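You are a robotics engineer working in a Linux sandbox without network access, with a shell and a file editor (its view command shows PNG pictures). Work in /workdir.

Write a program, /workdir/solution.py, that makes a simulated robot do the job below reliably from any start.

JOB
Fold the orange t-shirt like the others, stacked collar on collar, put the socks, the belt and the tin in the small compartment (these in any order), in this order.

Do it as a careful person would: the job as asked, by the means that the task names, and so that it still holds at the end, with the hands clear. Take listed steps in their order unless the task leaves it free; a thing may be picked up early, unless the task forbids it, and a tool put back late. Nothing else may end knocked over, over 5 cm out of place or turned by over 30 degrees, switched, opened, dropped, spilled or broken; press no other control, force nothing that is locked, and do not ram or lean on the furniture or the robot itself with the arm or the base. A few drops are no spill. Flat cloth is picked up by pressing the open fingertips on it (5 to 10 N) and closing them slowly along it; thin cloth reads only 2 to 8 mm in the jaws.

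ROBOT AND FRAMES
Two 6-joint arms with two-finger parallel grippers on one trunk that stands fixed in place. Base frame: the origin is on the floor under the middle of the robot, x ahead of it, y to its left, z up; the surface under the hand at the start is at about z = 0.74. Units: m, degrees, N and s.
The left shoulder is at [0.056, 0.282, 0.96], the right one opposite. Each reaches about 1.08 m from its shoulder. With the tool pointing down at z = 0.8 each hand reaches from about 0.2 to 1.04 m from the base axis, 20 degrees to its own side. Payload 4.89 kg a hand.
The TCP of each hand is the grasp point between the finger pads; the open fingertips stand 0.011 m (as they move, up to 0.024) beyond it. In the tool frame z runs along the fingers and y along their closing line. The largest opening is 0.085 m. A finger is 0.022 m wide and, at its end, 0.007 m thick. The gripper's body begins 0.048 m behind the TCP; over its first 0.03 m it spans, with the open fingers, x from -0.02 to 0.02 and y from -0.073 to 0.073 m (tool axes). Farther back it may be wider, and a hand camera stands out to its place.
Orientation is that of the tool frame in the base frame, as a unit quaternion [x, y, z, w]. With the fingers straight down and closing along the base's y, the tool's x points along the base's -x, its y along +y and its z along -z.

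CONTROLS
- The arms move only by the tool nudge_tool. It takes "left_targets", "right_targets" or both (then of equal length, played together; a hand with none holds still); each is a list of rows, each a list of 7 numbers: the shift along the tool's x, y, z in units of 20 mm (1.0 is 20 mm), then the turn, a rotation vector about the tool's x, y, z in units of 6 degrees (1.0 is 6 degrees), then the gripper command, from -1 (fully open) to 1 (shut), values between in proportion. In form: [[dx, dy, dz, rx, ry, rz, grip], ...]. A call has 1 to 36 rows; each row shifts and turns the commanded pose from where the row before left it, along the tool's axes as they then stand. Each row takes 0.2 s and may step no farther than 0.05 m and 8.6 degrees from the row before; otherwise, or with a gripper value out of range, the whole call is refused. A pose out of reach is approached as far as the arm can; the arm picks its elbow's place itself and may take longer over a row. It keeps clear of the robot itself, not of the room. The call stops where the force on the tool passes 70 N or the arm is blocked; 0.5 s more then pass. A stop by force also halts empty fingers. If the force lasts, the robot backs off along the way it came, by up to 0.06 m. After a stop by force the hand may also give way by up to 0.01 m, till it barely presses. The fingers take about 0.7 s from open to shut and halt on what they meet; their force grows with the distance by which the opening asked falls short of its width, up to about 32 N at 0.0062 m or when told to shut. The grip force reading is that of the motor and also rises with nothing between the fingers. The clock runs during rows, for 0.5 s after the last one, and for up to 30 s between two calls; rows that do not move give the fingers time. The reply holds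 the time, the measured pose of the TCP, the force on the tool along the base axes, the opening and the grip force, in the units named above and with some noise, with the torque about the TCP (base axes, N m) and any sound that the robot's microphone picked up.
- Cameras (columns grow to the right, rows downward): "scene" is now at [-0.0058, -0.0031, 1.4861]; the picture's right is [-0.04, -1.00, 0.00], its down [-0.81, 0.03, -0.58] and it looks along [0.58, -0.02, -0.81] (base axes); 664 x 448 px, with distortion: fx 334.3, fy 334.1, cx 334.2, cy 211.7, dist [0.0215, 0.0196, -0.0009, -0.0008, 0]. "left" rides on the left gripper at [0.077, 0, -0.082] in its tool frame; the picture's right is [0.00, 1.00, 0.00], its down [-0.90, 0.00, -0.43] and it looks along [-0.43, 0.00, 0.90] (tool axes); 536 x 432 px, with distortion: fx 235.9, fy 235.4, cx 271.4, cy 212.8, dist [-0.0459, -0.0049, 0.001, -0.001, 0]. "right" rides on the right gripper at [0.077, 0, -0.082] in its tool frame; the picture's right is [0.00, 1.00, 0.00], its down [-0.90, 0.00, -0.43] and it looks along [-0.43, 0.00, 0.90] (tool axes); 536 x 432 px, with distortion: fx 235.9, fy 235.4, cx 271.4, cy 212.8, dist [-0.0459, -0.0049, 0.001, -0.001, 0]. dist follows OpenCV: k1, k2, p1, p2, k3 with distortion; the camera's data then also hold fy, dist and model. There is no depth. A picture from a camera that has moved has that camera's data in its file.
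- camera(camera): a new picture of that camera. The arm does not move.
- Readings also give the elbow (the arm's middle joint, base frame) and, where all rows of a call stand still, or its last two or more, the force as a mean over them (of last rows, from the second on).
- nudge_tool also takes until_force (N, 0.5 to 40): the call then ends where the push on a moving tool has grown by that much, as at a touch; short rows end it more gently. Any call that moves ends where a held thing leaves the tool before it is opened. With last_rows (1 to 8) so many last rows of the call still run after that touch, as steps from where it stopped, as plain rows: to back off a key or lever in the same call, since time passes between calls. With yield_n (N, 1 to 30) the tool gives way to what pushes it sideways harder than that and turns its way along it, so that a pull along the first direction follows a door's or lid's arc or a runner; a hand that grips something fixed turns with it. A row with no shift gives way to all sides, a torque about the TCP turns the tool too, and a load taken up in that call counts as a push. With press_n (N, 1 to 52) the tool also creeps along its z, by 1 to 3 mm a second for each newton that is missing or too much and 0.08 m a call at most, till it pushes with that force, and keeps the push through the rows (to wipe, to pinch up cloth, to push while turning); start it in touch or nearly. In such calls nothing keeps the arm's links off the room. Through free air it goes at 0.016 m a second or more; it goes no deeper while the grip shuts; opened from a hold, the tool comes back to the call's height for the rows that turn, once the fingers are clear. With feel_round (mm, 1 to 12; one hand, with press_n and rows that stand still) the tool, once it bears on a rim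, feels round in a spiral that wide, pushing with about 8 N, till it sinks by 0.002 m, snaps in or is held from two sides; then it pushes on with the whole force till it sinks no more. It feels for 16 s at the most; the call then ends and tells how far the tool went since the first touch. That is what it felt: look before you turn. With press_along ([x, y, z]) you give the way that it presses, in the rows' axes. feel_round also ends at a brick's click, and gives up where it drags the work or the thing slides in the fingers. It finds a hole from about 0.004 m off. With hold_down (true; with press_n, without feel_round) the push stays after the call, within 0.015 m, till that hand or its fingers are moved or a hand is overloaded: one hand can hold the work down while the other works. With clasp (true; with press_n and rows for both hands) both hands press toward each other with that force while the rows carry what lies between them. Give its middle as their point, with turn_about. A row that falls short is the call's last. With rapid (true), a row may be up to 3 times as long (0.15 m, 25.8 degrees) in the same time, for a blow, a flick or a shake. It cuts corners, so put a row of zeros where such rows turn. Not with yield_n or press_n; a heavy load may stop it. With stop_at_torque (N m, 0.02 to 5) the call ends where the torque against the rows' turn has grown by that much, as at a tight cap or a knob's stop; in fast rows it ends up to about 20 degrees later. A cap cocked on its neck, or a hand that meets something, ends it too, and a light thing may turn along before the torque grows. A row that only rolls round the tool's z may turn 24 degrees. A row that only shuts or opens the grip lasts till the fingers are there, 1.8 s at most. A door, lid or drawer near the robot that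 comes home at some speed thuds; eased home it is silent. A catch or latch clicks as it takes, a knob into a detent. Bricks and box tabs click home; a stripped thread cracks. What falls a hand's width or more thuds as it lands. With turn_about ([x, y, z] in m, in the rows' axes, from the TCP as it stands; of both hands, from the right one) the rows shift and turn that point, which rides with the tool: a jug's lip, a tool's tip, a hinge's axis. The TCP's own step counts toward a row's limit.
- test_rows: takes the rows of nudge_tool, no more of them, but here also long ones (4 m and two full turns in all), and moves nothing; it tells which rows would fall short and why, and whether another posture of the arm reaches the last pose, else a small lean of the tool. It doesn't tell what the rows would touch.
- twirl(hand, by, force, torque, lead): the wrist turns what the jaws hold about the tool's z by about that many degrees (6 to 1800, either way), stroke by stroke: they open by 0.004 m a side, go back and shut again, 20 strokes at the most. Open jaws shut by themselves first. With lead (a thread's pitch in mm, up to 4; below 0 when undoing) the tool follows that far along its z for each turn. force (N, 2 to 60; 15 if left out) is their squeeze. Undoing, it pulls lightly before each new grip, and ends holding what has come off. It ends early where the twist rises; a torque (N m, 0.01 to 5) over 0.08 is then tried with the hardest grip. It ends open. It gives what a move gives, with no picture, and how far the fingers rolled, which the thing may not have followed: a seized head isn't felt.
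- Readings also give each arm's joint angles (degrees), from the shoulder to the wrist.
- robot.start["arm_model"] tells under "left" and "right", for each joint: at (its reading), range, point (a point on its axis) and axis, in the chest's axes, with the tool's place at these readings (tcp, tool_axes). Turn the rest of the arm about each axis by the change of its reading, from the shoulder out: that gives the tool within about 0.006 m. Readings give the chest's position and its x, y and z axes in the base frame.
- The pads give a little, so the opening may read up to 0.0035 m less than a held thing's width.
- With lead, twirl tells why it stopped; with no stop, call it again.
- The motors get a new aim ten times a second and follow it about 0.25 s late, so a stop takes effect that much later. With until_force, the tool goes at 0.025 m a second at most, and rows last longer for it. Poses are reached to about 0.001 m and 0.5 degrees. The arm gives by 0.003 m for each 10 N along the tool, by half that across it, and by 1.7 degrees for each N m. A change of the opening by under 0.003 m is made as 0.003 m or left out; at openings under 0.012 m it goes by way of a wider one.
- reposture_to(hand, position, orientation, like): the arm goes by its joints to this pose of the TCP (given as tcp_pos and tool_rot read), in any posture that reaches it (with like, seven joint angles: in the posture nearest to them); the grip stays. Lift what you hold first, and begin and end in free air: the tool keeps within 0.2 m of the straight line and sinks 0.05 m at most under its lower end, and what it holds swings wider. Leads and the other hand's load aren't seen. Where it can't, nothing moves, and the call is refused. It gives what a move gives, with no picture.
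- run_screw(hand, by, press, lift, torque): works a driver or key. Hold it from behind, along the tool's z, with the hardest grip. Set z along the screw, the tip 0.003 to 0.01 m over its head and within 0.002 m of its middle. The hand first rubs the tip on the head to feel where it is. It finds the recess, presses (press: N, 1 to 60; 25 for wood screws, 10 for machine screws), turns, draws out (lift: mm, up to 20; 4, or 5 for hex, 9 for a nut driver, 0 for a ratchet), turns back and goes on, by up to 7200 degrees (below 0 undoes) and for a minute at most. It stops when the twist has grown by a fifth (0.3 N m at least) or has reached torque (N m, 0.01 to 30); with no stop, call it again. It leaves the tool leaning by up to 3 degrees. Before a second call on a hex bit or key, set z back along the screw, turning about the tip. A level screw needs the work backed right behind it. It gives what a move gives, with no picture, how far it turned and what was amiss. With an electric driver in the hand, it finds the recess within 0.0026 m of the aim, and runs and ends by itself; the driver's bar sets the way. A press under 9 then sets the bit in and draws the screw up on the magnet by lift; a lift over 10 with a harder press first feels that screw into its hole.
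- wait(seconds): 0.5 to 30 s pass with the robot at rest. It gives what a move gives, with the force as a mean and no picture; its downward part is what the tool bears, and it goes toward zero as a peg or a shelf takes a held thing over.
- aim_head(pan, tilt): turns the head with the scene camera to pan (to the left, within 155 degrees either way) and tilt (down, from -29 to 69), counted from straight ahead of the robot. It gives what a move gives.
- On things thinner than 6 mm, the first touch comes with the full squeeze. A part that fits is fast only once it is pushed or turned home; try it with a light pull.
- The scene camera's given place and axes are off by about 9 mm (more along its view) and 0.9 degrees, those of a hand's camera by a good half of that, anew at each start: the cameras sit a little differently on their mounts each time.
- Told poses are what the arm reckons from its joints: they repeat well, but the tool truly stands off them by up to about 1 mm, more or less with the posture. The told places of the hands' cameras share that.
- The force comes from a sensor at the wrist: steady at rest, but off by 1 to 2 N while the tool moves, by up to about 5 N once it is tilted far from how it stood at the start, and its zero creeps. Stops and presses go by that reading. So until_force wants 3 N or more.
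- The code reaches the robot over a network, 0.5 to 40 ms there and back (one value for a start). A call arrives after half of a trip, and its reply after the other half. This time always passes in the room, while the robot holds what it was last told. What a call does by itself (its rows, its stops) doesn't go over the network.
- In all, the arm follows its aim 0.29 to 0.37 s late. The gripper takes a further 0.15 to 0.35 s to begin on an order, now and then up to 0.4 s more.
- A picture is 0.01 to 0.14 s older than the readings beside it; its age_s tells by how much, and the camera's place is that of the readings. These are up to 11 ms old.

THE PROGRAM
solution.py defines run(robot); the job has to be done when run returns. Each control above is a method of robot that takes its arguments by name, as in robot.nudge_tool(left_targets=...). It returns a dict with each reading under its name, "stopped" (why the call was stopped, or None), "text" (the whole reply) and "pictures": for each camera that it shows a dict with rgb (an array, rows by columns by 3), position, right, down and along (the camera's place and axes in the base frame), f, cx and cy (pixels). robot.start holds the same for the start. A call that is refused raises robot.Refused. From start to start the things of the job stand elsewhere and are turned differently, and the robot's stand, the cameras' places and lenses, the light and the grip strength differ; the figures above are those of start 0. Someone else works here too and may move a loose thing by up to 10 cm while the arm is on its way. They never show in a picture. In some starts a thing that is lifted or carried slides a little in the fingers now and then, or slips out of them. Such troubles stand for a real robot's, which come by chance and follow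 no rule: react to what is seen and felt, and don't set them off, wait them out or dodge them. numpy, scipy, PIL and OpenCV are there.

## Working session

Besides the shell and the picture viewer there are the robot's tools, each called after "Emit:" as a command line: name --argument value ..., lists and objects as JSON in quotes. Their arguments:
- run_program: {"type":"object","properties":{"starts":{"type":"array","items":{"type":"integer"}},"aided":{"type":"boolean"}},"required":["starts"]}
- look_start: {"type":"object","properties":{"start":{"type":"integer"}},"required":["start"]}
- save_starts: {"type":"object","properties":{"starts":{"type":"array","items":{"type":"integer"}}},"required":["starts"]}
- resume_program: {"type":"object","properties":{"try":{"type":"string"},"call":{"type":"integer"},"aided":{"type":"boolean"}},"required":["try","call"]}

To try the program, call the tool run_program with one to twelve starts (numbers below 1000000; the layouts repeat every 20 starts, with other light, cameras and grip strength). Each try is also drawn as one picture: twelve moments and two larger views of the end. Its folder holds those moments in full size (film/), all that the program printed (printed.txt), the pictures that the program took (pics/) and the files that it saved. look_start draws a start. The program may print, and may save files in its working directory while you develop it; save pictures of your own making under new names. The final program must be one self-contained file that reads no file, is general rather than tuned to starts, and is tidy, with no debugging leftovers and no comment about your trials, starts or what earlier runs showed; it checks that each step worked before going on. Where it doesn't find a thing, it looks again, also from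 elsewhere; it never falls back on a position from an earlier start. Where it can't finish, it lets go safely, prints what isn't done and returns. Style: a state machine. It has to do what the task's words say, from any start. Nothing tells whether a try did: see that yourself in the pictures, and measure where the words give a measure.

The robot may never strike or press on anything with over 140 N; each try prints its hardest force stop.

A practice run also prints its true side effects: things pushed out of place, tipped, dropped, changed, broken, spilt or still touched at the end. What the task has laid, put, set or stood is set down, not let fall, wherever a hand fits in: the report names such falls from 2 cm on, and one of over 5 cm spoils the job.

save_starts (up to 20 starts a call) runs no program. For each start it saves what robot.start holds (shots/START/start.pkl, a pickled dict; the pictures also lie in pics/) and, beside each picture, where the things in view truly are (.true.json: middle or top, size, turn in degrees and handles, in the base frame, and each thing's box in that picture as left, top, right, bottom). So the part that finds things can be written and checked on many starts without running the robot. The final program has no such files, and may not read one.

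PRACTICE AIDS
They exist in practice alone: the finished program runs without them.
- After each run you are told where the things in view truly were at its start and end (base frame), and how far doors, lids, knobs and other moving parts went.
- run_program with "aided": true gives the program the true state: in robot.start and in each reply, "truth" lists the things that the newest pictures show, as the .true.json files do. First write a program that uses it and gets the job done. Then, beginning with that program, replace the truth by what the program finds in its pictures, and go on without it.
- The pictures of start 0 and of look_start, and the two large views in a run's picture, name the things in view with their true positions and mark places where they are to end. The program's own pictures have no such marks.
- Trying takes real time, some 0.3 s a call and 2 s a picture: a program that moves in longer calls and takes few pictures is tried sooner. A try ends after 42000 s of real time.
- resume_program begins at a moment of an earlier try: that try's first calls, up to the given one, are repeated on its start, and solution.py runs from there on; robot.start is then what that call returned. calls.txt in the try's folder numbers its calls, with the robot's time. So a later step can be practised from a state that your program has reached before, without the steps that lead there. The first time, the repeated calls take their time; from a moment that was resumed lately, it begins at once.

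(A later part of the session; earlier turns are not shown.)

```bash
cd /workdir/dev; cat job.py
```

```text
# ---------------------------------------------------------------- the job

class State(Enum):
    SURVEY = auto()         # find the box, the pile, the shirt and the free part of the table
    INSPECT = auto()        # see how the shirt lies
    OPEN = auto()           # lift it by two ends and lay it out
    SPREAD = auto()         # lift it by the hem and lay it flat
    FOLD_SIDE = auto()      # fold a side and its sleeve under
    CHECK_SIDE = auto()
    STACK = auto()          # fold the strip in half onto the pile
    CHECK_STACK = auto()
    UNSTACK = auto()        # take a packet that came out badly back to the table
    CHECK_ITEMS = auto()    # see what the small compartment holds
    FETCH = auto()          # put the next item in
    DONE = auto()
    STUCK = auto()


# For each state: how often it may be entered, and where to go on after trouble in it.
RULES = {
    State.SURVEY: (3, State.SURVEY),
    State.INSPECT: (30, State.INSPECT),
    State.OPEN: (12, State.INSPECT),
    State.SPREAD: (12, State.INSPECT),
    State.FOLD_SIDE: (12, State.CHECK_SIDE),
    State.CHECK_SIDE: (18, State.CHECK_SIDE),
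    State.STACK: (6, State.CHECK_STACK),
    State.CHECK_STACK: (10, State.CHECK_STACK),
    State.UNSTACK: (2, State.CHECK_STACK),
    State.CHECK_ITEMS: (16, State.CHECK_ITEMS),
    State.FETCH: (12, State.CHECK_ITEMS),
}


class Job:
    def __init__(self, robot):
        self.body = Body(robot)
        self.visits = Counter()
        self.pile = self.box = self.room = self.shirt = self.spine = None
        self.whereabouts = None     # where to look for the shirt
        self.let_go_at = []         # where the two ends lie by which it was last laid out
        self.sun_offset = 0.0       # how far the print's sun lies to the left of the shirt's middle
        self.items, self.boxed = {}, {}
        self.shirt_fault = "the shirt does not lie neatly folded on the pile"

    def run(self):
        state, last = State.SURVEY, "it took too many tries"
        while state in RULES:
            tries, fallback = RULES[state]
            self.visits[state] += 1
            if self.visits[state] > tries:
                print(f"Giving up at {state.name}: {last}.")
                state = State.STUCK
                continue
            try:
                state = getattr(self, state.name.lower())()
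            except Trouble as trouble:
                state, last = fallback, str(trouble)
                self.let_go()
        self.finish()

    def finish(self):
        try:
            self.body.travel(PARKED)
        except Trouble:
            self.let_go()
        faults = [self.shirt_fault] if self.shirt_fault else []
        faults += [f"not in the small compartment: the {name}" for name in ITEMS if name not in self.boxed]
        print("Not done: " + "; ".join(faults) + "." if faults else "Done.")

    def let_go(self):
        """Lowers what the hands still hold, opens them and lifts them clear."""
        body = self.body
        for hand in HANDS:
            try:
                if body.holds(hand):
                    body.follow([{hand: ARMS[hand].leaning(moved(body.at(hand), TABLE + 0.008 - body.at(hand)[2]))}], until_force=4)
            except Trouble:
                pass
        for hand in HANDS:
            try:
                if body.at(hand)[2] < body.CRUISE - 0.06:
                    gap = np.clip(body.width(hand) + 0.012 * body.holds(hand), 0.03, FULL)
                    body.follow(withdrawal(body.stance([hand]), {hand: np.zeros(2)}, gap))
            except Trouble:
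                pass

    # -- looking

    def on_table(self, xy):
        return (self.room.grid.read(self.room.edge, xy) > -0.02) & ~self.box.covers(xy)

    def sweep(self, shift):
        """Views of the whole table."""
        views = []
        for x, y, z, yaw in ((0.42, 0.2, 1.1, 0), (0.55, 0.12, 1.08, -90), (0.55, 0.26, 1.08, 90), (0.62, 0.25, 1.0, 0)):
            views += self.body.look({h: pose((x + shift, SIDE[h] * (y + shift)), z, SIDE[h] * yaw) for h in HANDS})
        return views

    def look_down(self, xy, z, yaw=0.0):
        """A view of the left hand's camera from straight above a place."""
        return self.body.look({"left": pose(xy + unit(yaw) * 0.077, z, yaw), "right": PARKED["right"]}, ["left"])

    def observe(self):
        """Finds the shirt on the table, from more sides if it isn't wholly in sight or lies in a heap."""
        views, centre = [], self.whereabouts
        for ahead, apart, yaw in ((0.0, 0.1, -90), (-0.04, 0.12, 0), (0.08, 0.24, -90), (0.2, 0.12, 0)):
            middle = np.clip(centre + [ahead, 0], [0.36, -0.3], [0.75, 0.3])
            views += self.body.look({h: pose(middle + [0, SIDE[h] * apart], 1.06, SIDE[h] * yaw) for h in HANDS})
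            shirt = Shirt(views, centre, self.room, self.on_table)
            if shirt.found and not shirt.cut and (shirt.area > Shirt.HEAP or len(views) > 4):
                break
            centre = shirt.centre if shirt.found else centre
        if not shirt.found:
            views += self.sweep(0.05)
            centre = Shirt.find(views, self.on_table)
            if centre is None or not (shirt := Shirt(views, centre, self.room, self.on_table)).found:
                raise Trouble("the shirt is not to be seen")
        self.shirt, self.whereabouts = shirt, shirt.centre
        return shirt

    def find_box(self):
        """Looks at the box again. Returns the views."""
        views = []
        for back, z, yaw in ((0.0, 1.0, 0), (0.1, 1.1, -90), (-0.05, 1.1, 0)):
            views += self.look_down(self.box.slot(0) - [back, 0], z, yaw)
            if self.box.track(views):
                return views
        raise Trouble("the box is not to be seen")

    def find_items(self, views, centre, reach):
        """The items that views show round a place, away from the shirts."""
        grid = Grid(centre, reach, 0.002)
        allowed = (self.on_table(grid.xy) | self.box.covers(grid.xy) & (self.box.local(grid.xy)[..., 0] > -self.box.depth))
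        if self.shirt:
            allowed &= ~self.shirt.covers(grid.xy)
        found = {name: Item.find(name, views, grid, allowed) for name in ITEMS}
        return {name: item for name, item in found.items() if item}

    def take(self, grips, thick=0.002, enough=0.0027):
        """Pinches the shirt, if it still lies there, and makes sure of the hold."""
        if margin(stepped([{**PARKED, **grips}] * 2), self.room) < -0.01:
            raise Trouble("the hands cannot get at the shirt")
        views = self.body.look({**PARKED, **lifted(grips, 0.1)}, list(grips))
        if min(self.shirt.still_at(view, q[:2]) for view, q in zip(views, grips.values())) < 0.25:
            raise Trouble("the shirt has been moved")
        self.body.pinch(grips, thick, enough)

    # -- the states; each returns the next

    def survey(self):
        views = self.sweep(0.05 * (self.visits[State.SURVEY] - 1))
        balance(views)
        place = Pile.find(views)
        if place is None:
            raise Trouble("the pile of shirts is not to be seen")
        views += self.look_down(place - [0.045, 0], 1.06)
        calibrate(views)
        self.pile, self.room = Pile(views, place), Room(views)
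        self.box = Box(views, self.pile)
        if self.box.contrast < Box.FAINT:
            raise Trouble("the box is not to be seen")
        self.whereabouts = Shirt.find(views, self.on_table)
        if self.whereabouts is None or not (shirt := Shirt(views, self.whereabouts, self.room, self.on_table)).found:
            raise Trouble("the shirt is not to be seen")
        self.shirt = shirt
        self.room.furnish(shirt, self.box)
        self.body.room = self.room
        self.items = self.find_items(views, self.box.far, (0.4, 0.45))
        return self.assess()

    def inspect(self):
        self.observe()
        return self.assess()

    def assess(self):
        """What the shirt needs next, as it lies unfolded."""
        shirt = self.shirt
        corners = shirt.hem()
        if corners is None:
            return State.OPEN
        if shirt.sun is None:
            return State.SPREAD
        tail = corners.mean(0)
        neck = shirt.neck(heading(shirt.sun - tail))
        yaw = heading(neck - tail)
        back, self.sun_offset = (shirt.sun - neck) @ turned(yaw)
        self.spine = Spine(shirt, neck + unit(yaw) * back, yaw)
        waist = np.median((self.spine.extents[1] + self.spine.extents[-1])[:12])
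        short = max(WIDTH - waist, LENGTH - norm(neck - tail), CHEST + back)
        askew = abs(nearest(heading(corners[1] - corners[0]) + 90 - yaw, 0))
        leeway = 1 + 0.5 * max(0, self.visits[State.SPREAD] - 1)
        return State.FOLD_SIDE if short < 0.018 * leeway and askew < 7 * leeway and -40 < yaw < 55 else State.SPREAD

    def open(self):
        body, shirt = self.body, self.shirt
        choices = (end_grips(ends, shirt.centre) for ends in shirt.ends(self.let_go_at))
        grips = next((grips for grips in choices if margin(stepped([grips, grips]), self.room) > 0.005), None)
        if grips is None:
            raise Trouble("the shirt shows no ends to take it by")
        places = [plan_sleeve_lay(self.room, backward) for backward in (False, True)]
        self.take(grips, 0.004, 0.002)
        raised = reachable(lifted(grips, 0.05, 0.0))
        slack, taut = (pair(np.clip(shirt.centre, [0.42, -0.15], [0.55, 0.15]), 0, span, TABLE + 0.35)
                       for span in (np.clip(bearings(grips)[2] - 0.02, 0.18, SLEEVE_SPAN), SLEEVE_SPAN))
        body.carry([raised] + swing(raised, slack))
        body.carry([taut], until_force=4)
        shown = body.stance()
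        backward = shows_print(body.view("scene"), *(q[:3] for q in shown.values())) < 0.002
        self.whereabouts, yaw = places[int(backward)]
        lay = sleeve_lay(self.whereabouts, yaw, backward, bearings(shown)[2] - 0.004)
        body.carry(swing(shown, lay[0]) + lay[:1])
        body.set_down(lay[1:])
        self.let_go_at = [q[:2] for q in lay[2].values()]
        return State.INSPECT

    def spread(self):
        body, corners = self.body, self.shirt.hem()
        up = heading(corners[1] - corners[0]) + 90
        swapped = abs(nearest(up, 0)) > 112
        repeat = self.visits[State.SPREAD] % 2 == 0 and abs(nearest(up, 0)) < 45
        grips, twists = hem_grips(corners, swapped, 0.03 * repeat)      # further in, a turned corner can fall open
        middle, facing, span = bearings(grips)
        taut = span + np.clip(WIDTH - norm(corners[1] - corners[0]), 0.0, 0.02)
        centre, lay = plan_hem_lay(self.room, swapped == (self.shirt.sun is not None), twists, taut)
        self.take(grips)
        high = pair(middle + unit(up) * 0.2, facing, span, TABLE + 0.4, twists, unit(up) * 15)
        self.whereabouts = centre
        body.carry([reachable(lifted(grips, 0.04, 0.0)), high] + swing(high, lay[0]) + lay[:1] * 2)
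        body.set_down(lay[1:])
        return State.INSPECT

    def unfolded(self):
        """The sides that still stick out."""
        return [side for side in (1, -1) if self.spine.extents[side].max() > max(FOLD_LINE) + 0.035]

    def fold_side(self):
        body, sides = self.body, self.unfolded()
        shoulder, hem = self.spine.fold_ends(sides[0])
        (grips, up, down), _ = best_side_fold(self.room, shoulder, hem, sides[0], FOLD_DRAG[2 - len(sides)])
        self.take(grips)
        body.carry(up, 0.035)
        body.set_down(down, 0.035)
        return State.CHECK_SIDE

    def check_side(self):
        shirt, yaw = self.observe(), self.spine.yaw
        if shirt.sun is None:
            return self.assess()
        self.spine = spine = Spine(shirt, shirt.sun - self.sun_offset * unit(yaw + 90), yaw)
        sides = self.unfolded()
        if spine.length < LENGTH - 0.05 or len(sides) == 2:
            return self.assess()
        if sides:
            tail, chest = (spine.place(along, sides[0] * share * (line - spine.edge(-sides[0], along)))
                           for along, line, share in ((spine.bottom, FOLD_LINE[1], 1.0), (0.0, FOLD_LINE[0] + 0.005, 0.6)))
            self.spine = Spine.through(shirt, tail, chest)
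            return State.FOLD_SIDE if self.unfolded() else State.STACK
        self.spine = Spine.through(shirt, spine.middle(spine.bottom), spine.middle(0.0))
        return State.STACK

    def stack(self):
        body, spine, pile = self.body, self.spine, self.pile
        self.find_box()
        upper = (spine.length + OVERLAP) / 2
        along = spine.top - upper
        grips = half_grips(self.room, spine.middle(along), spine.yaw, spine.edge(1, along) + spine.edge(-1, along))
        lay = half_lay(pile, bearings(grips)[2], upper)
        raised = reachable(lifted(grips, lay[0]["left"][2] - TABLE, 0.0))
        self.take(grips, 0.005, 0.004)
        body.carry([raised] + swing(raised, lay[0]) + lay[:1] * 2, 0.04)
        body.set_down(lay[1:], 0.03)
        return State.CHECK_STACK

    def check_stack(self):
        pile = self.pile
        views = [view for side in (1, -1)
                 for view in self.look_down(pile.centre + side * 0.12 * unit(pile.yaw + 90), 1.05, pile.yaw - 90 * side)]
        packet = Shirt(views, pile.centre, self.room, lambda xy: self.box.covers(xy, 0.06), pile.top + 0.01, 0.25)
        if not packet.found:
            return State.CHECK_SIDE
        self.shirt = packet
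        rim = (packet.ring - pile.centre) @ turned(pile.yaw)
        size = np.array([pile.length, pile.width])
        misfit = np.abs([rim.min(0) + size / 2, rim.max(0) - size / 2, np.ptp(rim, axis=0) - size]).max()
        if misfit < 0.025:
            self.shirt_fault = None
        elif self.visits[State.UNSTACK] < RULES[State.UNSTACK][0]:
            return State.UNSTACK
        return State.CHECK_ITEMS

    def unstack(self):
        pile, way = self.pile, unit(self.pile.yaw)
        neck = pile.centre + way * (self.shirt.reach(pile.centre, way) - HEM_INSET[0])
        grip = grip_at("left", neck, pile.yaw, z=pile.top)
        self.take({"left": grip}, 0.002, 0.002)
        self.body.set_down(trail(grip, self.whereabouts, self.spine.yaw))
        return State.INSPECT

    def check_items(self):
        seen = self.find_items(self.find_box(), self.box.slot(0), (0.2, 0.25))
        self.items.update(seen)
        self.boxed = {name: item for name, item in seen.items() if self.box.holds(item.centre)}
        return State.DONE if len(self.boxed) == len(ITEMS) else State.FETCH

    def fetch(self):
        body, box = self.body, self.box
        name = next(name for name in ITEMS if name not in self.boxed)
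        seen = {}
        if name in self.items:
            place = self.items[name].centre
            seen = self.find_items(self.look_down(place, 0.96), place, (0.2, 0.2))
        if name not in seen:
            self.items.pop(name, None)
            self.items.update(self.find_items(self.sweep(0.02 * (self.visits[State.FETCH] % 4)), (0.62, 0.1), (0.45, 0.7)))
            raise Trouble(f"the {name} was not where it had been")
        self.items.update(seen)
        item = seen.pop(name)
        grip = item_grip(item, seen.values(), box)
        again = self.find_items(body.look({"left": moved(grip, 0.09)}), item.centre, (0.12, 0.12)).get(name)
        if not again or norm(again.centre - item.centre) > 0.012:
            raise Trouble(f"the {name} has been moved")
        body.follow([{"left": moved(grip, rise)} for rise in (0.05, 0.032)])
        if not body.follow([{"left": grip}], until_force=5):
            raise Trouble(f"the fingers met something beside the {name}")
        body.follow([{"left": moved(grip, gap=0.0)}])
        held = body.width("left")
        if held < 0.015:
            body.follow([{"left": grip}])
            raise Trouble(f"the fingers missed the {name}")
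        up = moved(grip, CARRY, gap=0.0)
        u, v = box.local(item.centre)
        beside = ARMS["left"].leaning(moved(up, shift=unit(box.yaw) * max(0.0, -box.depth / 2 - u)))
        slot = grip_at("left", box.free_slot(self.boxed.values()), box.yaw, 0.0, grip[2])
        way = [{"left": q} for q in (up, beside, moved(slot, CARRY))]
        body.follow(way, 0.04)
        body.follow([{"left": moved(slot, -0.004)}], until_force=4)
        if body.at("left")[2] > slot[2] + 0.02:
            body.follow(way[::-1], 0.04)
            raise Trouble(f"the {name} met the rim")
        body.follow(withdrawal(body.stance(["left"]), {"left": np.zeros(2)}, held + 0.012))
        return State.CHECK_ITEMS


def run(robot):
    Job(robot).run()
```

```bash
cd /workdir/dev; cat arm.py body.py moves.py
```

```text
from collections import Counter
from enum import Enum, auto

import cv2
import numpy as np
from scipy import ndimage
from scipy.optimize import least_squares
from scipy.spatial.transform import Rotation

HANDS = ("left", "right")
SIDE = {"left": 1.0, "right": -1.0}
UP = np.array([0.0, 0.0, 1.0])
TABLE = 0.74
TIP = 0.0235            # fingertips beyond the TCP, nearly shut
FULL = 0.085            # largest opening
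UPPER_BALLS, HAND_BALLS = 8, 10     # of an arm's spheres, the first cover the upper arm and the last the hand


# ---------------------------------------------------------------- geometry

def unit(deg):
    return np.array([np.cos(np.radians(deg)), np.sin(np.radians(deg))])


def heading(v):
    return float(np.degrees(np.arctan2(v[1], v[0])))


def nearest(angle, to, period=360.0):
    return (angle - to + period / 2) % period - period / 2 + to


def turned(deg):
    """Columns: the heading and its left normal."""
    return np.array([unit(deg), unit(deg + 90)]).T


def norm(v):
    return np.linalg.norm(v, axis=-1)


def pose(xy, z, yaw, lean=(0.0, 0.0), gap=0.0):
    """A hand's pose: fingertip place, yaw, lean (degrees, the way the fingers point), opening.

    At yaw 0 the jaws close along y and the camera is on the robot's side."""
    return np.array([xy[0], xy[1], z, yaw, lean[0], lean[1], gap], float)


def moved(q, rise=0.0, shift=(0.0, 0.0), gap=None):
    return np.r_[q[:2] + shift, q[2] + rise, q[3:6], q[6] if gap is None else gap]


def frames(poses):
    """TCP places and tool axes of an array of poses."""
    q = np.atleast_2d(poses)
    lean = Rotation.from_rotvec(np.c_[q[:, 5], -q[:, 4], np.zeros(len(q))], degrees=True)
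    axes = (lean * Rotation.from_rotvec(q[:, 3:4] * UP, degrees=True)).as_matrix() * [-1.0, 1.0, -1.0]
    return q[:, :3] - TIP * axes[:, :, 2], axes


class Arm:
    """Closed-form model of one arm, elbow up."""
    UPPER, FORE, OFFSET, WRIST, TOOL = 0.425, 0.392, 0.134, 0.1, 0.242

    def __init__(self, hand):
        self.side = SIDE[hand]
        self.base = np.array([0.06, 0.42 * self.side, 0.96])

    def chain(self, poses):
        tcp, axes = frames(poses)
        centre = tcp - self.TOOL * axes[:, :, 2]
        out = centre - self.base
        radius = np.maximum(norm(out[:, :2]), self.OFFSET + 1e-3)
        bearing = np.arctan2(out[:, 1], out[:, 0]) + self.side * np.arcsin(self.OFFSET / radius)
        ahead = np.c_[np.cos(bearing), np.sin(bearing), np.zeros(len(tcp))]
        across = np.cross(UP, ahead)
        link = np.cross(axes[:, :, 2], across)
        link /= np.maximum(norm(link), 1e-6)[:, None]
        wrist = centre - self.WRIST * link
        far, high = ((wrist - self.base) * ahead).sum(1), wrist[:, 2] - self.base[2]
        span = np.hypot(far, high)
        bend = np.arccos(np.clip((span ** 2 + self.UPPER ** 2 - self.FORE ** 2) / (2 * span * self.UPPER), -1, 1))
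        rise = np.arctan2(high, far) + bend
        elbow = self.base + self.UPPER * (np.cos(rise)[:, None] * ahead + np.sin(rise)[:, None] * UP)
        return dict(tcp=tcp, axes=axes, centre=centre, wrist=wrist, elbow=elbow, span=span, far=far,
                    inward=-self.side * across, bearing=np.degrees(bearing))

    def slack(self, poses):
        """How far (m) each pose lies inside the arm's reach, folded or stretched."""
        c = self.chain(poses)
        roll = np.abs(np.atleast_2d(poses)[:, 3] - c["bearing"])
        return np.minimum.reduce([0.805 - c["span"], c["span"] - 0.175, c["far"] - 0.03, (168 - roll) / 300])

    def balls(self, poses):
        """Spheres that cover the arm and the hand: centres (poses, spheres, 3) and radii."""
        c = self.chain(poses)
        outer = c["wrist"] - 0.127 * c["inward"]
        upper = 0.138 * c["inward"]
        links = [(self.base + upper, c["elbow"] + upper, [0.084, 0.075, 0.058, 0.055, 0.055, 0.062, 0.082, 0.084]),
                 (c["elbow"], outer, [0.05] * 8), (outer, c["wrist"] + 0.02 * c["inward"], [0.05] * 3),
                 (c["wrist"], c["centre"], [0.05] * 3)]
        points = [a + (b - a) * t for a, b, sizes in links for t in np.linspace(0, 1, len(sizes))]
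        radii = [r for _, _, sizes in links for r in sizes]
        wide = 0.03 + 0.22 * np.atleast_2d(poses)[:, 6]
        for x, y, z, r in ((0, 0, -0.26, 0.048), (0, 0, -0.2, 0.045), (0, 0, -0.15, 0.043), (0, 0, -0.1, 0.042),
                           (0, 1, -0.06, 0.028), (0, -1, -0.06, 0.028), (0, 0.6, 0, 0.016), (0, -0.6, 0, 0.016),
                           (0.085, 0, -0.092, 0.028), (-0.043, 0, -0.12, 0.022)):
            ax = c["axes"]
            points.append(c["tcp"] + x * ax[:, :, 0] + (y * wide)[:, None] * ax[:, :, 1] + z * ax[:, :, 2])
            radii.append(r)
        return np.stack(points, 1), np.array(radii)

    def unwound(self, q):
        """The same pose with its yaw inside the wrist's range."""
        q = np.array(q, float)
        q[3] = nearest(q[3], self.chain(q)["bearing"][0])
        return q

    def leaning(self, q, axis=None, want=0.008):
        """The pose, leant as little as brings it within reach (only along axis, if given)."""
        if self.slack(q)[0] >= want:
            return q
        ways = [axis, -axis] if axis is not None else [unit(a) for a in range(0, 360, 15)]
        tries = np.array([q + pose((0, 0), 0, 0, w * a) for a in range(3, 58, 3) for w in ways])
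        tries = tries[norm(tries[:, 4:6]) <= 62]
        slack = self.slack(tries)
        return tries[np.argmax(slack >= want) if slack.max() >= want else np.argmax(slack)]


ARMS = {hand: Arm(hand) for hand in HANDS}


def clearance(left, right):
    """For each pair of poses, the least gap (m) between the arms, or between a hand and its own arm."""
    def gap(one, other, first=slice(None), second=slice(None)):
        (a, ra), (b, rb) = one, other
        return (norm(a[:, first, None] - b[:, None, second]) - ra[first, None] - rb[second]).min((1, 2))

    arms = ARMS["left"].balls(left), ARMS["right"].balls(right)
    return np.min([gap(*arms)] + [gap(arm, arm, slice(UPPER_BALLS), slice(-HAND_BALLS, None)) for arm in arms], 0)


def stepped(path, step=0.045, turn=7.5):
    """Cuts a path, a list of stances {hand: pose}, into rows for each hand; its first stance is left out."""
    rows = {hand: [] for hand in path[0]}
    for before, after in zip(path, path[1:]):
        moves = np.abs([after[hand] - before[hand] for hand in rows])
        tilt = norm(moves[:, 4:6])
        spin = np.hypot(moves[:, 3], tilt) + 0.3 * np.minimum(moves[:, 3], tilt)
        count = int(np.ceil(max(norm(moves[:, :3]).max() / step, spin.max() / turn, 0.5)))
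        for hand in rows:
            rows[hand] += list(np.linspace(before[hand], after[hand], count + 1)[1:])
    return {hand: np.array(r) for hand, r in rows.items()}


def margin(rows, room=None):
    """Least room (m) to the limits of reach, between the arms and to the things, over rows for both hands."""
    gaps = [ARMS[hand].slack(rows[hand]).min() + 0.01 for hand in HANDS]
    if room:
        gaps += [room.room_for_hand(hand, rows[hand]) + 0.005 for hand in HANDS]
    return min(clearance(rows["left"], rows["right"]).min(), *gaps)


# ---------------------------------------------------------------- the robot

class Trouble(Exception):
    """A step did not go as planned."""


class Slip(Trouble):
    """What a hand held has left it; rest is the part of the path that was still to go."""

    def __init__(self, rest):
        super().__init__("something slipped out of the fingers")
        self.rest = rest


PARKED = {hand: pose((0.45, 0.3 * SIDE[hand]), 1.06, 0, gap=FULL) for hand in HANDS}


class Body:
    """Moves the two arms through poses, and takes pictures."""
    CRUISE = TABLE + 0.17

    def __init__(self, robot):
        self.robot, self.reading = robot, robot.start
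        self.cameras = {name: Camera() for name in HANDS + ("scene",)}
        self.gaps = {hand: self.width(hand) for hand in HANDS}
        self.room = None

    def call(self, control, **arguments):
        try:
            reply = getattr(self.robot, control)(**arguments)
        except self.robot.Refused as refusal:
            raise Trouble(f"a move was refused: {refusal}") from refusal
        if "left_tcp_pos" in reply:
            self.reading = reply
        return reply

    def width(self, hand):
        return self.reading[f"{hand}_grip_width"]

    def force(self, hand):
        return np.array(self.reading[f"{hand}_wrist_force"], float)

    def frame(self, hand):
        axes = Rotation.from_quat(self.reading[f"{hand}_tool_rot"]).as_matrix()
        return np.array(self.reading[f"{hand}_tcp_pos"], float), axes

    def at(self, hand):
        tcp, axes = self.frame(hand)
        way = axes[:, 2]
        lean = unit(heading(way)) * np.degrees(np.arccos(np.clip(-way[2], -1, 1)))
        upright = Rotation.from_rotvec([-lean[1], lean[0], 0], degrees=True).apply(-axes[:, 0])
        tip = tcp + TIP * way
        return ARMS[hand].unwound(pose(tip, tip[2], heading(upright), lean, self.gaps[hand]))

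    def stance(self, hands=HANDS):
        return {hand: self.at(hand) for hand in hands}

    def holds(self, hand):
        return self.gaps[hand] == 0 and self.width(hand) > 0.0012

    def targets(self, hand, poses):
        """Poses as the rows of nudge_tool; the first starts where a pressing arm was told to be."""
        places, axes = frames(poses)
        tcp, now = self.frame(hand)
        tcp += now[:, 2] * 0.0003 * max(0.0, -self.force(hand) @ now[:, 2] - 2)
        axes = np.concatenate([[now], axes])
        shifts = np.einsum("nij,ni->nj", axes[:-1], np.diff(np.vstack([tcp, places]), axis=0))
        turns = Rotation.from_matrix(axes[:-1].transpose(0, 2, 1) @ axes[1:]).as_rotvec(degrees=True)
        return np.c_[shifts / 0.02, turns / 6, np.clip(1 - 2 * poses[:, 6] / FULL, -1, 1)].tolist()

    def follow(self, path, step=0.045, turn=7.5, **options):
        """Goes through the stances of a path. Returns whether it got to the end with nothing in the way."""
        rows = stepped([self.stance(path[0])] + path, step, turn)
        for first in range(0, len(next(iter(rows.values()))), 36):
            part = {hand: r[first:first + 36] for hand, r in rows.items()}
            reply = self.call("nudge_tool", **{f"{h}_targets": self.targets(h, r) for h, r in part.items()}, **options)
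            self.gaps.update({hand: r[-1, 6] for hand, r in part.items()})
            stopped = reply.get("stopped") or ""
            if "left the tool" in stopped:
                reached = first + np.argmin(sum(norm(r[:, :3] - self.at(hand)[:3]) for hand, r in part.items()))
                raise Slip([dict(zip(rows, stance)) for stance in zip(*rows.values())][reached:])
            if stopped and "until_force" in options:
                return False
            if stopped:
                raise Trouble(stopped)
            if any(norm(self.at(hand)[:3] - r[-1, :3]) > 0.025 for hand, r in part.items()):
                raise Trouble("an arm fell short")
        return True

    def carry(self, path, step=0.045, **options):
        """Follows a path with cloth, and goes on if a pinch gives way, so that the cloth still comes to lie."""
        try:
            self.follow(path, step, **options)
        except Slip as slip:
            self.carry(slip.rest, step, **options)

    def set_down(self, path, step=0.045):
        """Follows a path that lays cloth down and, once that has come to rest, the part that lets it go."""
        shut = [stance for stance in path if stance["left"][6] == 0]
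        self.carry(shut, step)
        self.follow(path[len(shut):])

    def travel(self, goals):
        """Takes empty hands to poses: together where the arms stay clear, else in turn."""
        there = {**self.stance(), **goals}
        here = {hand: moved(self.at(hand), gap=there[hand][6]) for hand in HANDS}
        start, end = ({h: ARMS[h].leaning(moved(q, max(0.0, self.CRUISE - q[2]))) for h, q in s.items()}
                      for s in (here, there))
        vias = [[], *([{**start, h: end[h]}] for h in HANDS), [PARKED],
                *([{**start, h: PARKED[h]}, {**end, h: PARKED[h]}] for h in HANDS)]
        routes = [[there]] + [[start, *via, end, there] for via in vias]
        need = min(0.02, *(margin(stepped([s, s]), self.room) for s in (here, there))) - 0.004
        route = max(routes, key=lambda r: min(need, margin(stepped([here] + r, 0.03, 10), self.room)))
        self.gaps.update({hand: q[6] for hand, q in here.items()})
        self.follow(route, 0.07, 16, rapid=True)

    def view(self, camera):
        return View(self.call("camera", camera=camera)["pictures"][camera], self.cameras[camera])

    def look(self, stance, hands=None):
        """Pictures from a stance, with the fingers wide open."""
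        hands = hands or list(stance)
        self.travel({hand: ARMS[hand].leaning(moved(q, gap=FULL)) for hand, q in stance.items()})
        if min(self.width(hand) for hand in hands) < FULL - 0.004:
            self.call("wait", seconds=0.5)
        return [self.view(hand) for hand in hands]

    def pinch(self, grips, thick, enough):
        """Presses the open fingertips on cloth and shuts them; a hand that catches too little tries again, harder."""
        thin = grips
        for press, rises in ((PRESS, (0.045, 0.02, 0.004, 0.004)), (PRESS + 3, (0.004, 0.01, 0.004))):
            if thin:
                self.follow([lifted(thin, thick + rise) for rise in rises])
                self.follow([lifted(thin, thick + rise) for rise in (0.001, -0.001, -0.001)] + [lifted(thin, thick - 0.001, 0.0)],
                            press_n=press)
                thin = {hand: q for hand, q in thin.items() if self.width(hand) < enough}
        if not all(self.holds(hand) for hand in grips):
            raise Trouble("a pinch did not hold the cloth")


# ---------------------------------------------------------------- ways to move cloth

PINCH, PRESS = 0.036, 7             # opening before a pinch (m), and the push on the cloth (N)
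LENGTH, WIDTH, CHEST = 0.41, 0.322, 0.123   # the flat shirt's body, and from its neck to the print's sun
SLEEVE_SPAN = 0.38                  # between the hands, when they hold it by the sleeves' ends
HEM_INSET = 0.018, 0.02             # a pinch at a hem corner: in from the hem, in from the side
FOLD_LINE = 0.075, 0.079            # a side fold's distance from the middle: at the shoulder, at the hem
FOLD_RISE, FOLD_TILT, FOLD_DRAG = 0.18, 20, (0.02, 0.007)
HALF_INSET, HALF_GAP = 0.015, 0.07  # the pinch for the half fold: in from the strip's edges, and its opening
OVERLAP = 0.012                     # how much longer the strip's upper half is than its lower one
CARRY = 0.044                       # how high an item is lifted: just over the box's rim
GATHER = 0.015                      # how much of the cloth's length a pinch takes up on either side


def lifted(stance, rise, gap=None):
    return {hand: moved(q, rise, gap=gap) for hand, q in stance.items()}


def reachable(stance):
    return {hand: ARMS[hand].leaning(q) for hand, q in stance.items()}


def grip_at(hand, xy, yaw, gap=PINCH, z=TABLE, lean=(0.0, 0.0)):
    """A pose for a pinch; it leans only across the jaws, so that both fingertips touch."""
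    return ARMS[hand].leaning(ARMS[hand].unwound(pose(xy, z, yaw, lean, gap)), unit(yaw))


def pair(middle, facing, span, z, twists=(0, 0), lean=(0.0, 0.0)):
    """Both hands side by side, shut; each is turned from the way they face by its twist."""
    outward = {hand: SIDE[hand] * unit(facing + 90) for hand in HANDS}
    return reachable({hand: pose(middle + outward[hand] * span / 2, z, facing + twist, lean - outward[hand] * splay(span))
                      for hand, twist in zip(HANDS, twists)})


def bearings(stance):
    """The middle between the hands, the way they face and their distance."""
    left, right = (stance[hand][:2] for hand in HANDS)
    return (left + right) / 2, nearest(heading(left - right) - 90, 0), norm(left - right)


def swing(start, goal):
    """Stances that lead both hands from one stance to another, the line between them turning evenly."""
    (m0, f0, s0), (m1, f1, s1) = bearings(start), bearings(goal)
    path = []
    for k in np.linspace(0, 1, 3 + int(abs(f1 - f0) / 25))[1:-1]:
        stance = {hand: start[hand] + k * (goal[hand] - start[hand]) for hand in HANDS}
        for hand, q in stance.items():
            q[:2] = m0 + k * (m1 - m0) + SIDE[hand] * (s0 + k * (s1 - s0)) / 2 * unit(f0 + k * (f1 - f0) + 90)
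        path.append(reachable(stance))
    return path + [goal]


def withdrawal(stance, away, gap=0.03, unlean=0.0):
    """Opens the fingers and draws them out of what they held, upward and each hand its own way."""
    path = [lifted(stance, 0.0, gap)]
    for rise, out, part in ((0.004, 0.004, 0), (0.015, 0.015, 0), (0.045, 0.03, 0.5), (0.085, 0.03, 1)):
        keep = np.r_[np.ones(4), np.full(2, 1 - unlean * part), 1]
        path.append(reachable({hand: moved(q, rise, away[hand] * out, gap) * keep for hand, q in stance.items()}))
    return path


def end_grips(ends, centre):
    """Pinches on two corners that stick out of a heap, the jaws closing toward its middle."""
    ends = sorted(ends, key=lambda end: -end[0][1])
    facing = heading(ends[0][0] - ends[1][0]) - 90
    grips = {}
    for hand, (tip, way) in zip(HANDS, ends):
        out = (tip - centre) / norm(tip - centre)
        grips[hand] = grip_at(hand, tip - 0.021 * (way + out) / norm(way + out), nearest(heading(out) - 90, facing, 180), 0.034)
    return grips


def sleeve_lay(centre, yaw, backward, span=SLEEVE_SPAN):
    """From hanging by the sleeves to lying with the collar toward yaw, and away."""
    facing = nearest(yaw + 180 * backward, 0)
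    path = [pair(centre + unit(yaw) * along, facing, span - slack, TABLE + high)
            for along, high, slack in ((-0.16, 0.33, 0.01), (-0.15, 0.29, 0.0), (0.13, 0.015, 0.0))]
    return path + withdrawal(path[-1], {hand: 0.7 * SIDE[hand] * unit(facing + 90) for hand in HANDS}, 0.04)


def hem_grips(corners, swapped=False, inward=0.0):
    """Pinches on the hem, near its corners, the jaws closing across it; and the hands' twists."""
    way = heading(corners[1] - corners[0])
    points = corners + np.outer([1, -1], unit(way)) * (HEM_INSET[1] + inward) + unit(way + 90) * HEM_INSET[0]
    left, right = points[::-1] if swapped else points
    facing = nearest(heading(left - right) - 90, 0)
    twists = (90, 90) if facing < -50 else (-90, -90) if facing > 50 else (-90, 90)
    return {hand: grip_at(hand, xy, facing + twist) for hand, xy, twist in zip(HANDS, (left, right), twists)}, twists


def hem_lay(centre, yaw, backward, twists, span):
    """From hanging by the hem to lying with the collar toward yaw, and away; the collar lands first."""
    facing, way = nearest(yaw + 180 * backward, 0), unit(yaw)
    path = [pair(centre + way * along, facing, span, TABLE + high, twists, way * lean)
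            for along, high, lean in ((0.24, 0.45, 25), (0.22, 0.39, 25), (-0.14, 0.04, 15), (-0.19, 0.01, 10))]
    return path + withdrawal(path[-1], dict.fromkeys(HANDS, -0.5 * way))


def side_fold(shoulder, hem, side, far, drag):
    """Pinches on a fold line, the way up and inward till the flap hangs, and the way back that lays it under."""
    yaw = heading(shoulder - hem)
    out = unit(yaw + 90 * side)
    grips = {hand: grip_at(hand, shoulder if hand == far else hem, yaw) for hand in HANDS}

    def stance(rise, inward, tilt=0.0):
        return reachable({hand: moved(q, rise, unit(yaw) * (0.002 if hand == far else -0.002) - out * (GATHER + inward), 0.0)
                          - pose((0, 0), 0, 0, out * tilt * FOLD_TILT) for hand, q in grips.items()})

    up = [stance(0.03, 0.012), stance(0.6 * FOLD_RISE, 0.42 * FOLD_RISE)] + [stance(FOLD_RISE, 0.8 * FOLD_RISE)] * 3
    down = [stance(0.5 * FOLD_RISE, 0.35 * FOLD_RISE, 0.4), stance(0.03, 0.012 - drag, 0.8), stance(0.012, -drag, 1.0)]
    return grips, up, down + withdrawal(down[-1], dict.fromkeys(HANDS, out), 0.028, 0.6)


def half_grips(room, middle, yaw, width):
    """Pinches on both edges of the strip, the jaws closing along it; the hands lean only to keep clear."""
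    span, left = max(width - 2 * HALF_INSET, 0.12), unit(yaw + 90)
    choices = [{hand: grip_at(hand, middle + SIDE[hand] * span / 2 * left, yaw - 90 * SIDE[hand], HALF_GAP,
                              lean=left * (lean - SIDE[hand] * splay(span))) for hand in HANDS} for lean in (0, 8, -8, 16, -16)]
    return max(choices, key=lambda grips: min(0.01, margin(stepped([grips, grips]), room)))


def splay(span):
    """How far (degrees) hands this close together lean apart."""
    return max(0.0, 200 * (0.15 - span))


def half_lay(pile, span, upper):
    """From hanging double over the pile's collar to lying on it, and away; upper is from the pinch to the collar."""
    way, left = unit(pile.yaw), unit(pile.yaw + 90)
    hang, end = upper - HALF_GAP / 2, 0.027 - pile.length / 2

    def lay(lean, apart):
        centre = pile.centre + way * (0.005 - 0.0004 * lean)    # fingers that point back lay the cloth further back

        def stance(along, high, part):
            both = pair(centre + way * along, pile.yaw, span, pile.top + high, (-90, 90), way * lean * part)
            return reachable({**both, "right": both["right"] + pose((0, 0), 0, 0, left * apart * part)})

        path = [stance(0.125, hang + 0.05, 0), stance(0.11, hang + 0.005, 0), stance(end + 0.02, 0.04, 0.8), stance(end, 0.016, 1)]
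        away = {hand: -way * (0.25 + np.tan(np.radians(q[4:6] @ way))) for hand, q in path[-1].items()}
        return path + withdrawal(path[-1], away)[:-1] + [lifted(stance(0.05, 0.11, 0), 0.0, 0.03)]

    choices = [lay(lean, apart) for apart in (0, 8, 16, 24) for lean in (15, 0, -12, -22, -32)]
    return max(choices, key=lambda path: min(0.012, margin(stepped(path))) - 0.001 * max(0, abs(path[3]["left"][4:6] @ left) - 8))


def trail(grip, centre, yaw):
    """From the left hand's pinch on the pile up, across, and down so that the cloth trails out on the table."""
    def stance(xy, high):
        return reachable({"left": pose(xy, TABLE + high, grip[3])})

    path = [stance(grip, 0.12), stance(grip[:2] - 0.08 * unit(yaw), 0.53), stance(centre - 0.12 * unit(yaw), 0.53),
            stance(centre - 0.16 * unit(yaw), 0.42), stance(centre + 0.2 * unit(yaw), 0.015)]
    return path + withdrawal(path[-1], {"left": unit(yaw) / 2})


def item_grip(item, others, box):
    """The left hand's pose round an item: the jaws along its length if it has one, clear of its neighbours."""
    yaws = item.yaw - 90 + np.arange(0, 360, 180 if item.length > 1.3 * item.width else 15)
    grips = [grip_at("left", item.centre, yaw, min(item.length + 0.024, FULL), TABLE + 0.008) for yaw in yaws]

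    def merit(q):
        tips = q[:2] + np.outer([1, -1], unit(q[3] + 90)) * (q[6] / 2 + 0.005)
        gaps = [norm(tips - other.centre).min() - other.length / 2 for other in others]
        gaps += [reach for reach in (0.0, 0.005, 0.01, 0.015, 0.02) if box.covers(tips, reach).any()]
        return min(gaps + [0.025, ARMS["left"].slack(q)[0] + 0.017]) - 0.00004 * abs(q[3] - box.yaw) - 0.0005 * norm(q[4:6])
    return max(grips, key=merit)


# ---------------------------------------------------------------- where to lay it

def footprint(*half):
    """Points all over a shape that is the same on both sides, given by the corners of one."""
    corners = np.vstack([half, np.array(half)[::-1] * [1, -1]])
    rim = np.vstack([np.linspace(a, b, int(norm(b - a) / 0.02) + 1, endpoint=False)
                     for a, b in zip(corners, np.roll(corners, -1, 0))])
    return np.vstack([rim, rim[::2] / 2])


BY_SLEEVES = footprint((-0.18, 0.18), (0.08, 0.17), (0.1, 0.21), (0.14, 0.21))
BY_HEM = footprint((-0.23, 0.165), (0.04, 0.16), (0.05, 0.19), (0.15, 0.19), (0.19, 0.155), (0.22, 0.06))


def strain(room, *paths):
    """How awkward paths are: 0 when the hands stay fairly upright and well clear of all limits."""
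    worst = 0.0
    for path in paths:
        rows = stepped(path[:1] + path, 0.08, 25)
        lean = max(norm(r[:, 4:6]).max() for r in rows.values())
        worst = max(worst, 3 * max(0.0, 0.012 - margin(rows, room)) + 0.0005 * max(0.0, lean - 27))
    return worst


def best_place(room, shape, yaws, cost):
    """The centre and the heading at which a shape lies most clear of things, less what that costs the arms."""
    options = []
    for yaw in yaws:
        for x in np.arange(0.36, 0.8, 0.02):
            spots = np.c_[np.full(71, x), np.linspace(-0.35, 0.35, 71)]
            clear = room.room_for_cloth(spots[:, None] + shape @ turned(yaw).T)
            options.append((min(clear.max(), 0.025) + 0.1 * clear.max(), spots[clear.argmax()], yaw))
    best = (-np.inf, None, None)
    for clear, centre, yaw in sorted(options, key=lambda option: -option[0])[:120]:
        if clear > best[0]:
            best = max(best, (clear - cost(centre, yaw), centre, yaw), key=lambda option: option[0])
    return best[1:]


CROSSWISE = [side * yaw for side in (1, -1) for yaw in (75, 82, 90, 98)]


def best_side_fold(room, shoulder, hem, side, drag):
    """The side fold with the handier of the two arms at the shoulder, and its strain."""
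    folds = [side_fold(shoulder, hem, side, far, drag) for far in HANDS]
    costs = [strain(room, [grips] + up + down) + 0.0008 * max(norm(q[4:6]) for q in grips.values()) for grips, up, down in folds]
    return folds[np.argmin(costs)], min(costs)


def plan_sleeve_lay(room, backward):
    def cost(centre, yaw):
        corners = centre + np.array([[-0.15, 0.15], [-0.15, -0.15]]) @ turned(yaw).T
        turning = 0.0 if backward else 0.0003 * max(0, abs(yaw) - 30)
        return strain(room, sleeve_lay(centre, yaw, backward), [hem_grips(corners)[0]]) + turning
    return best_place(room, BY_SLEEVES, CROSSWISE if backward else range(-90, 91, 10), cost)


def plan_hem_lay(room, backward, twists, span):
    def cost(centre, yaw):
        total = strain(room, hem_lay(centre, yaw, backward, twists, span))
        if backward:
            return total
        total += strain(room, [half_grips(room, centre - 0.025 * unit(yaw), yaw, sum(FOLD_LINE))])
        for side in (1, -1):
            shoulder, hem = centre + np.array([[0.175, side * FOLD_LINE[0]], [-0.2, side * FOLD_LINE[1]]]) @ turned(yaw).T
            total += best_side_fold(room, shoulder, hem, side, FOLD_DRAG[0])[1] / 2
        return total
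    centre, yaw = best_place(room, BY_HEM, CROSSWISE if backward else range(-30, 46, 5), cost)
    return centre, hem_lay(centre, yaw, backward, twists, span)
```

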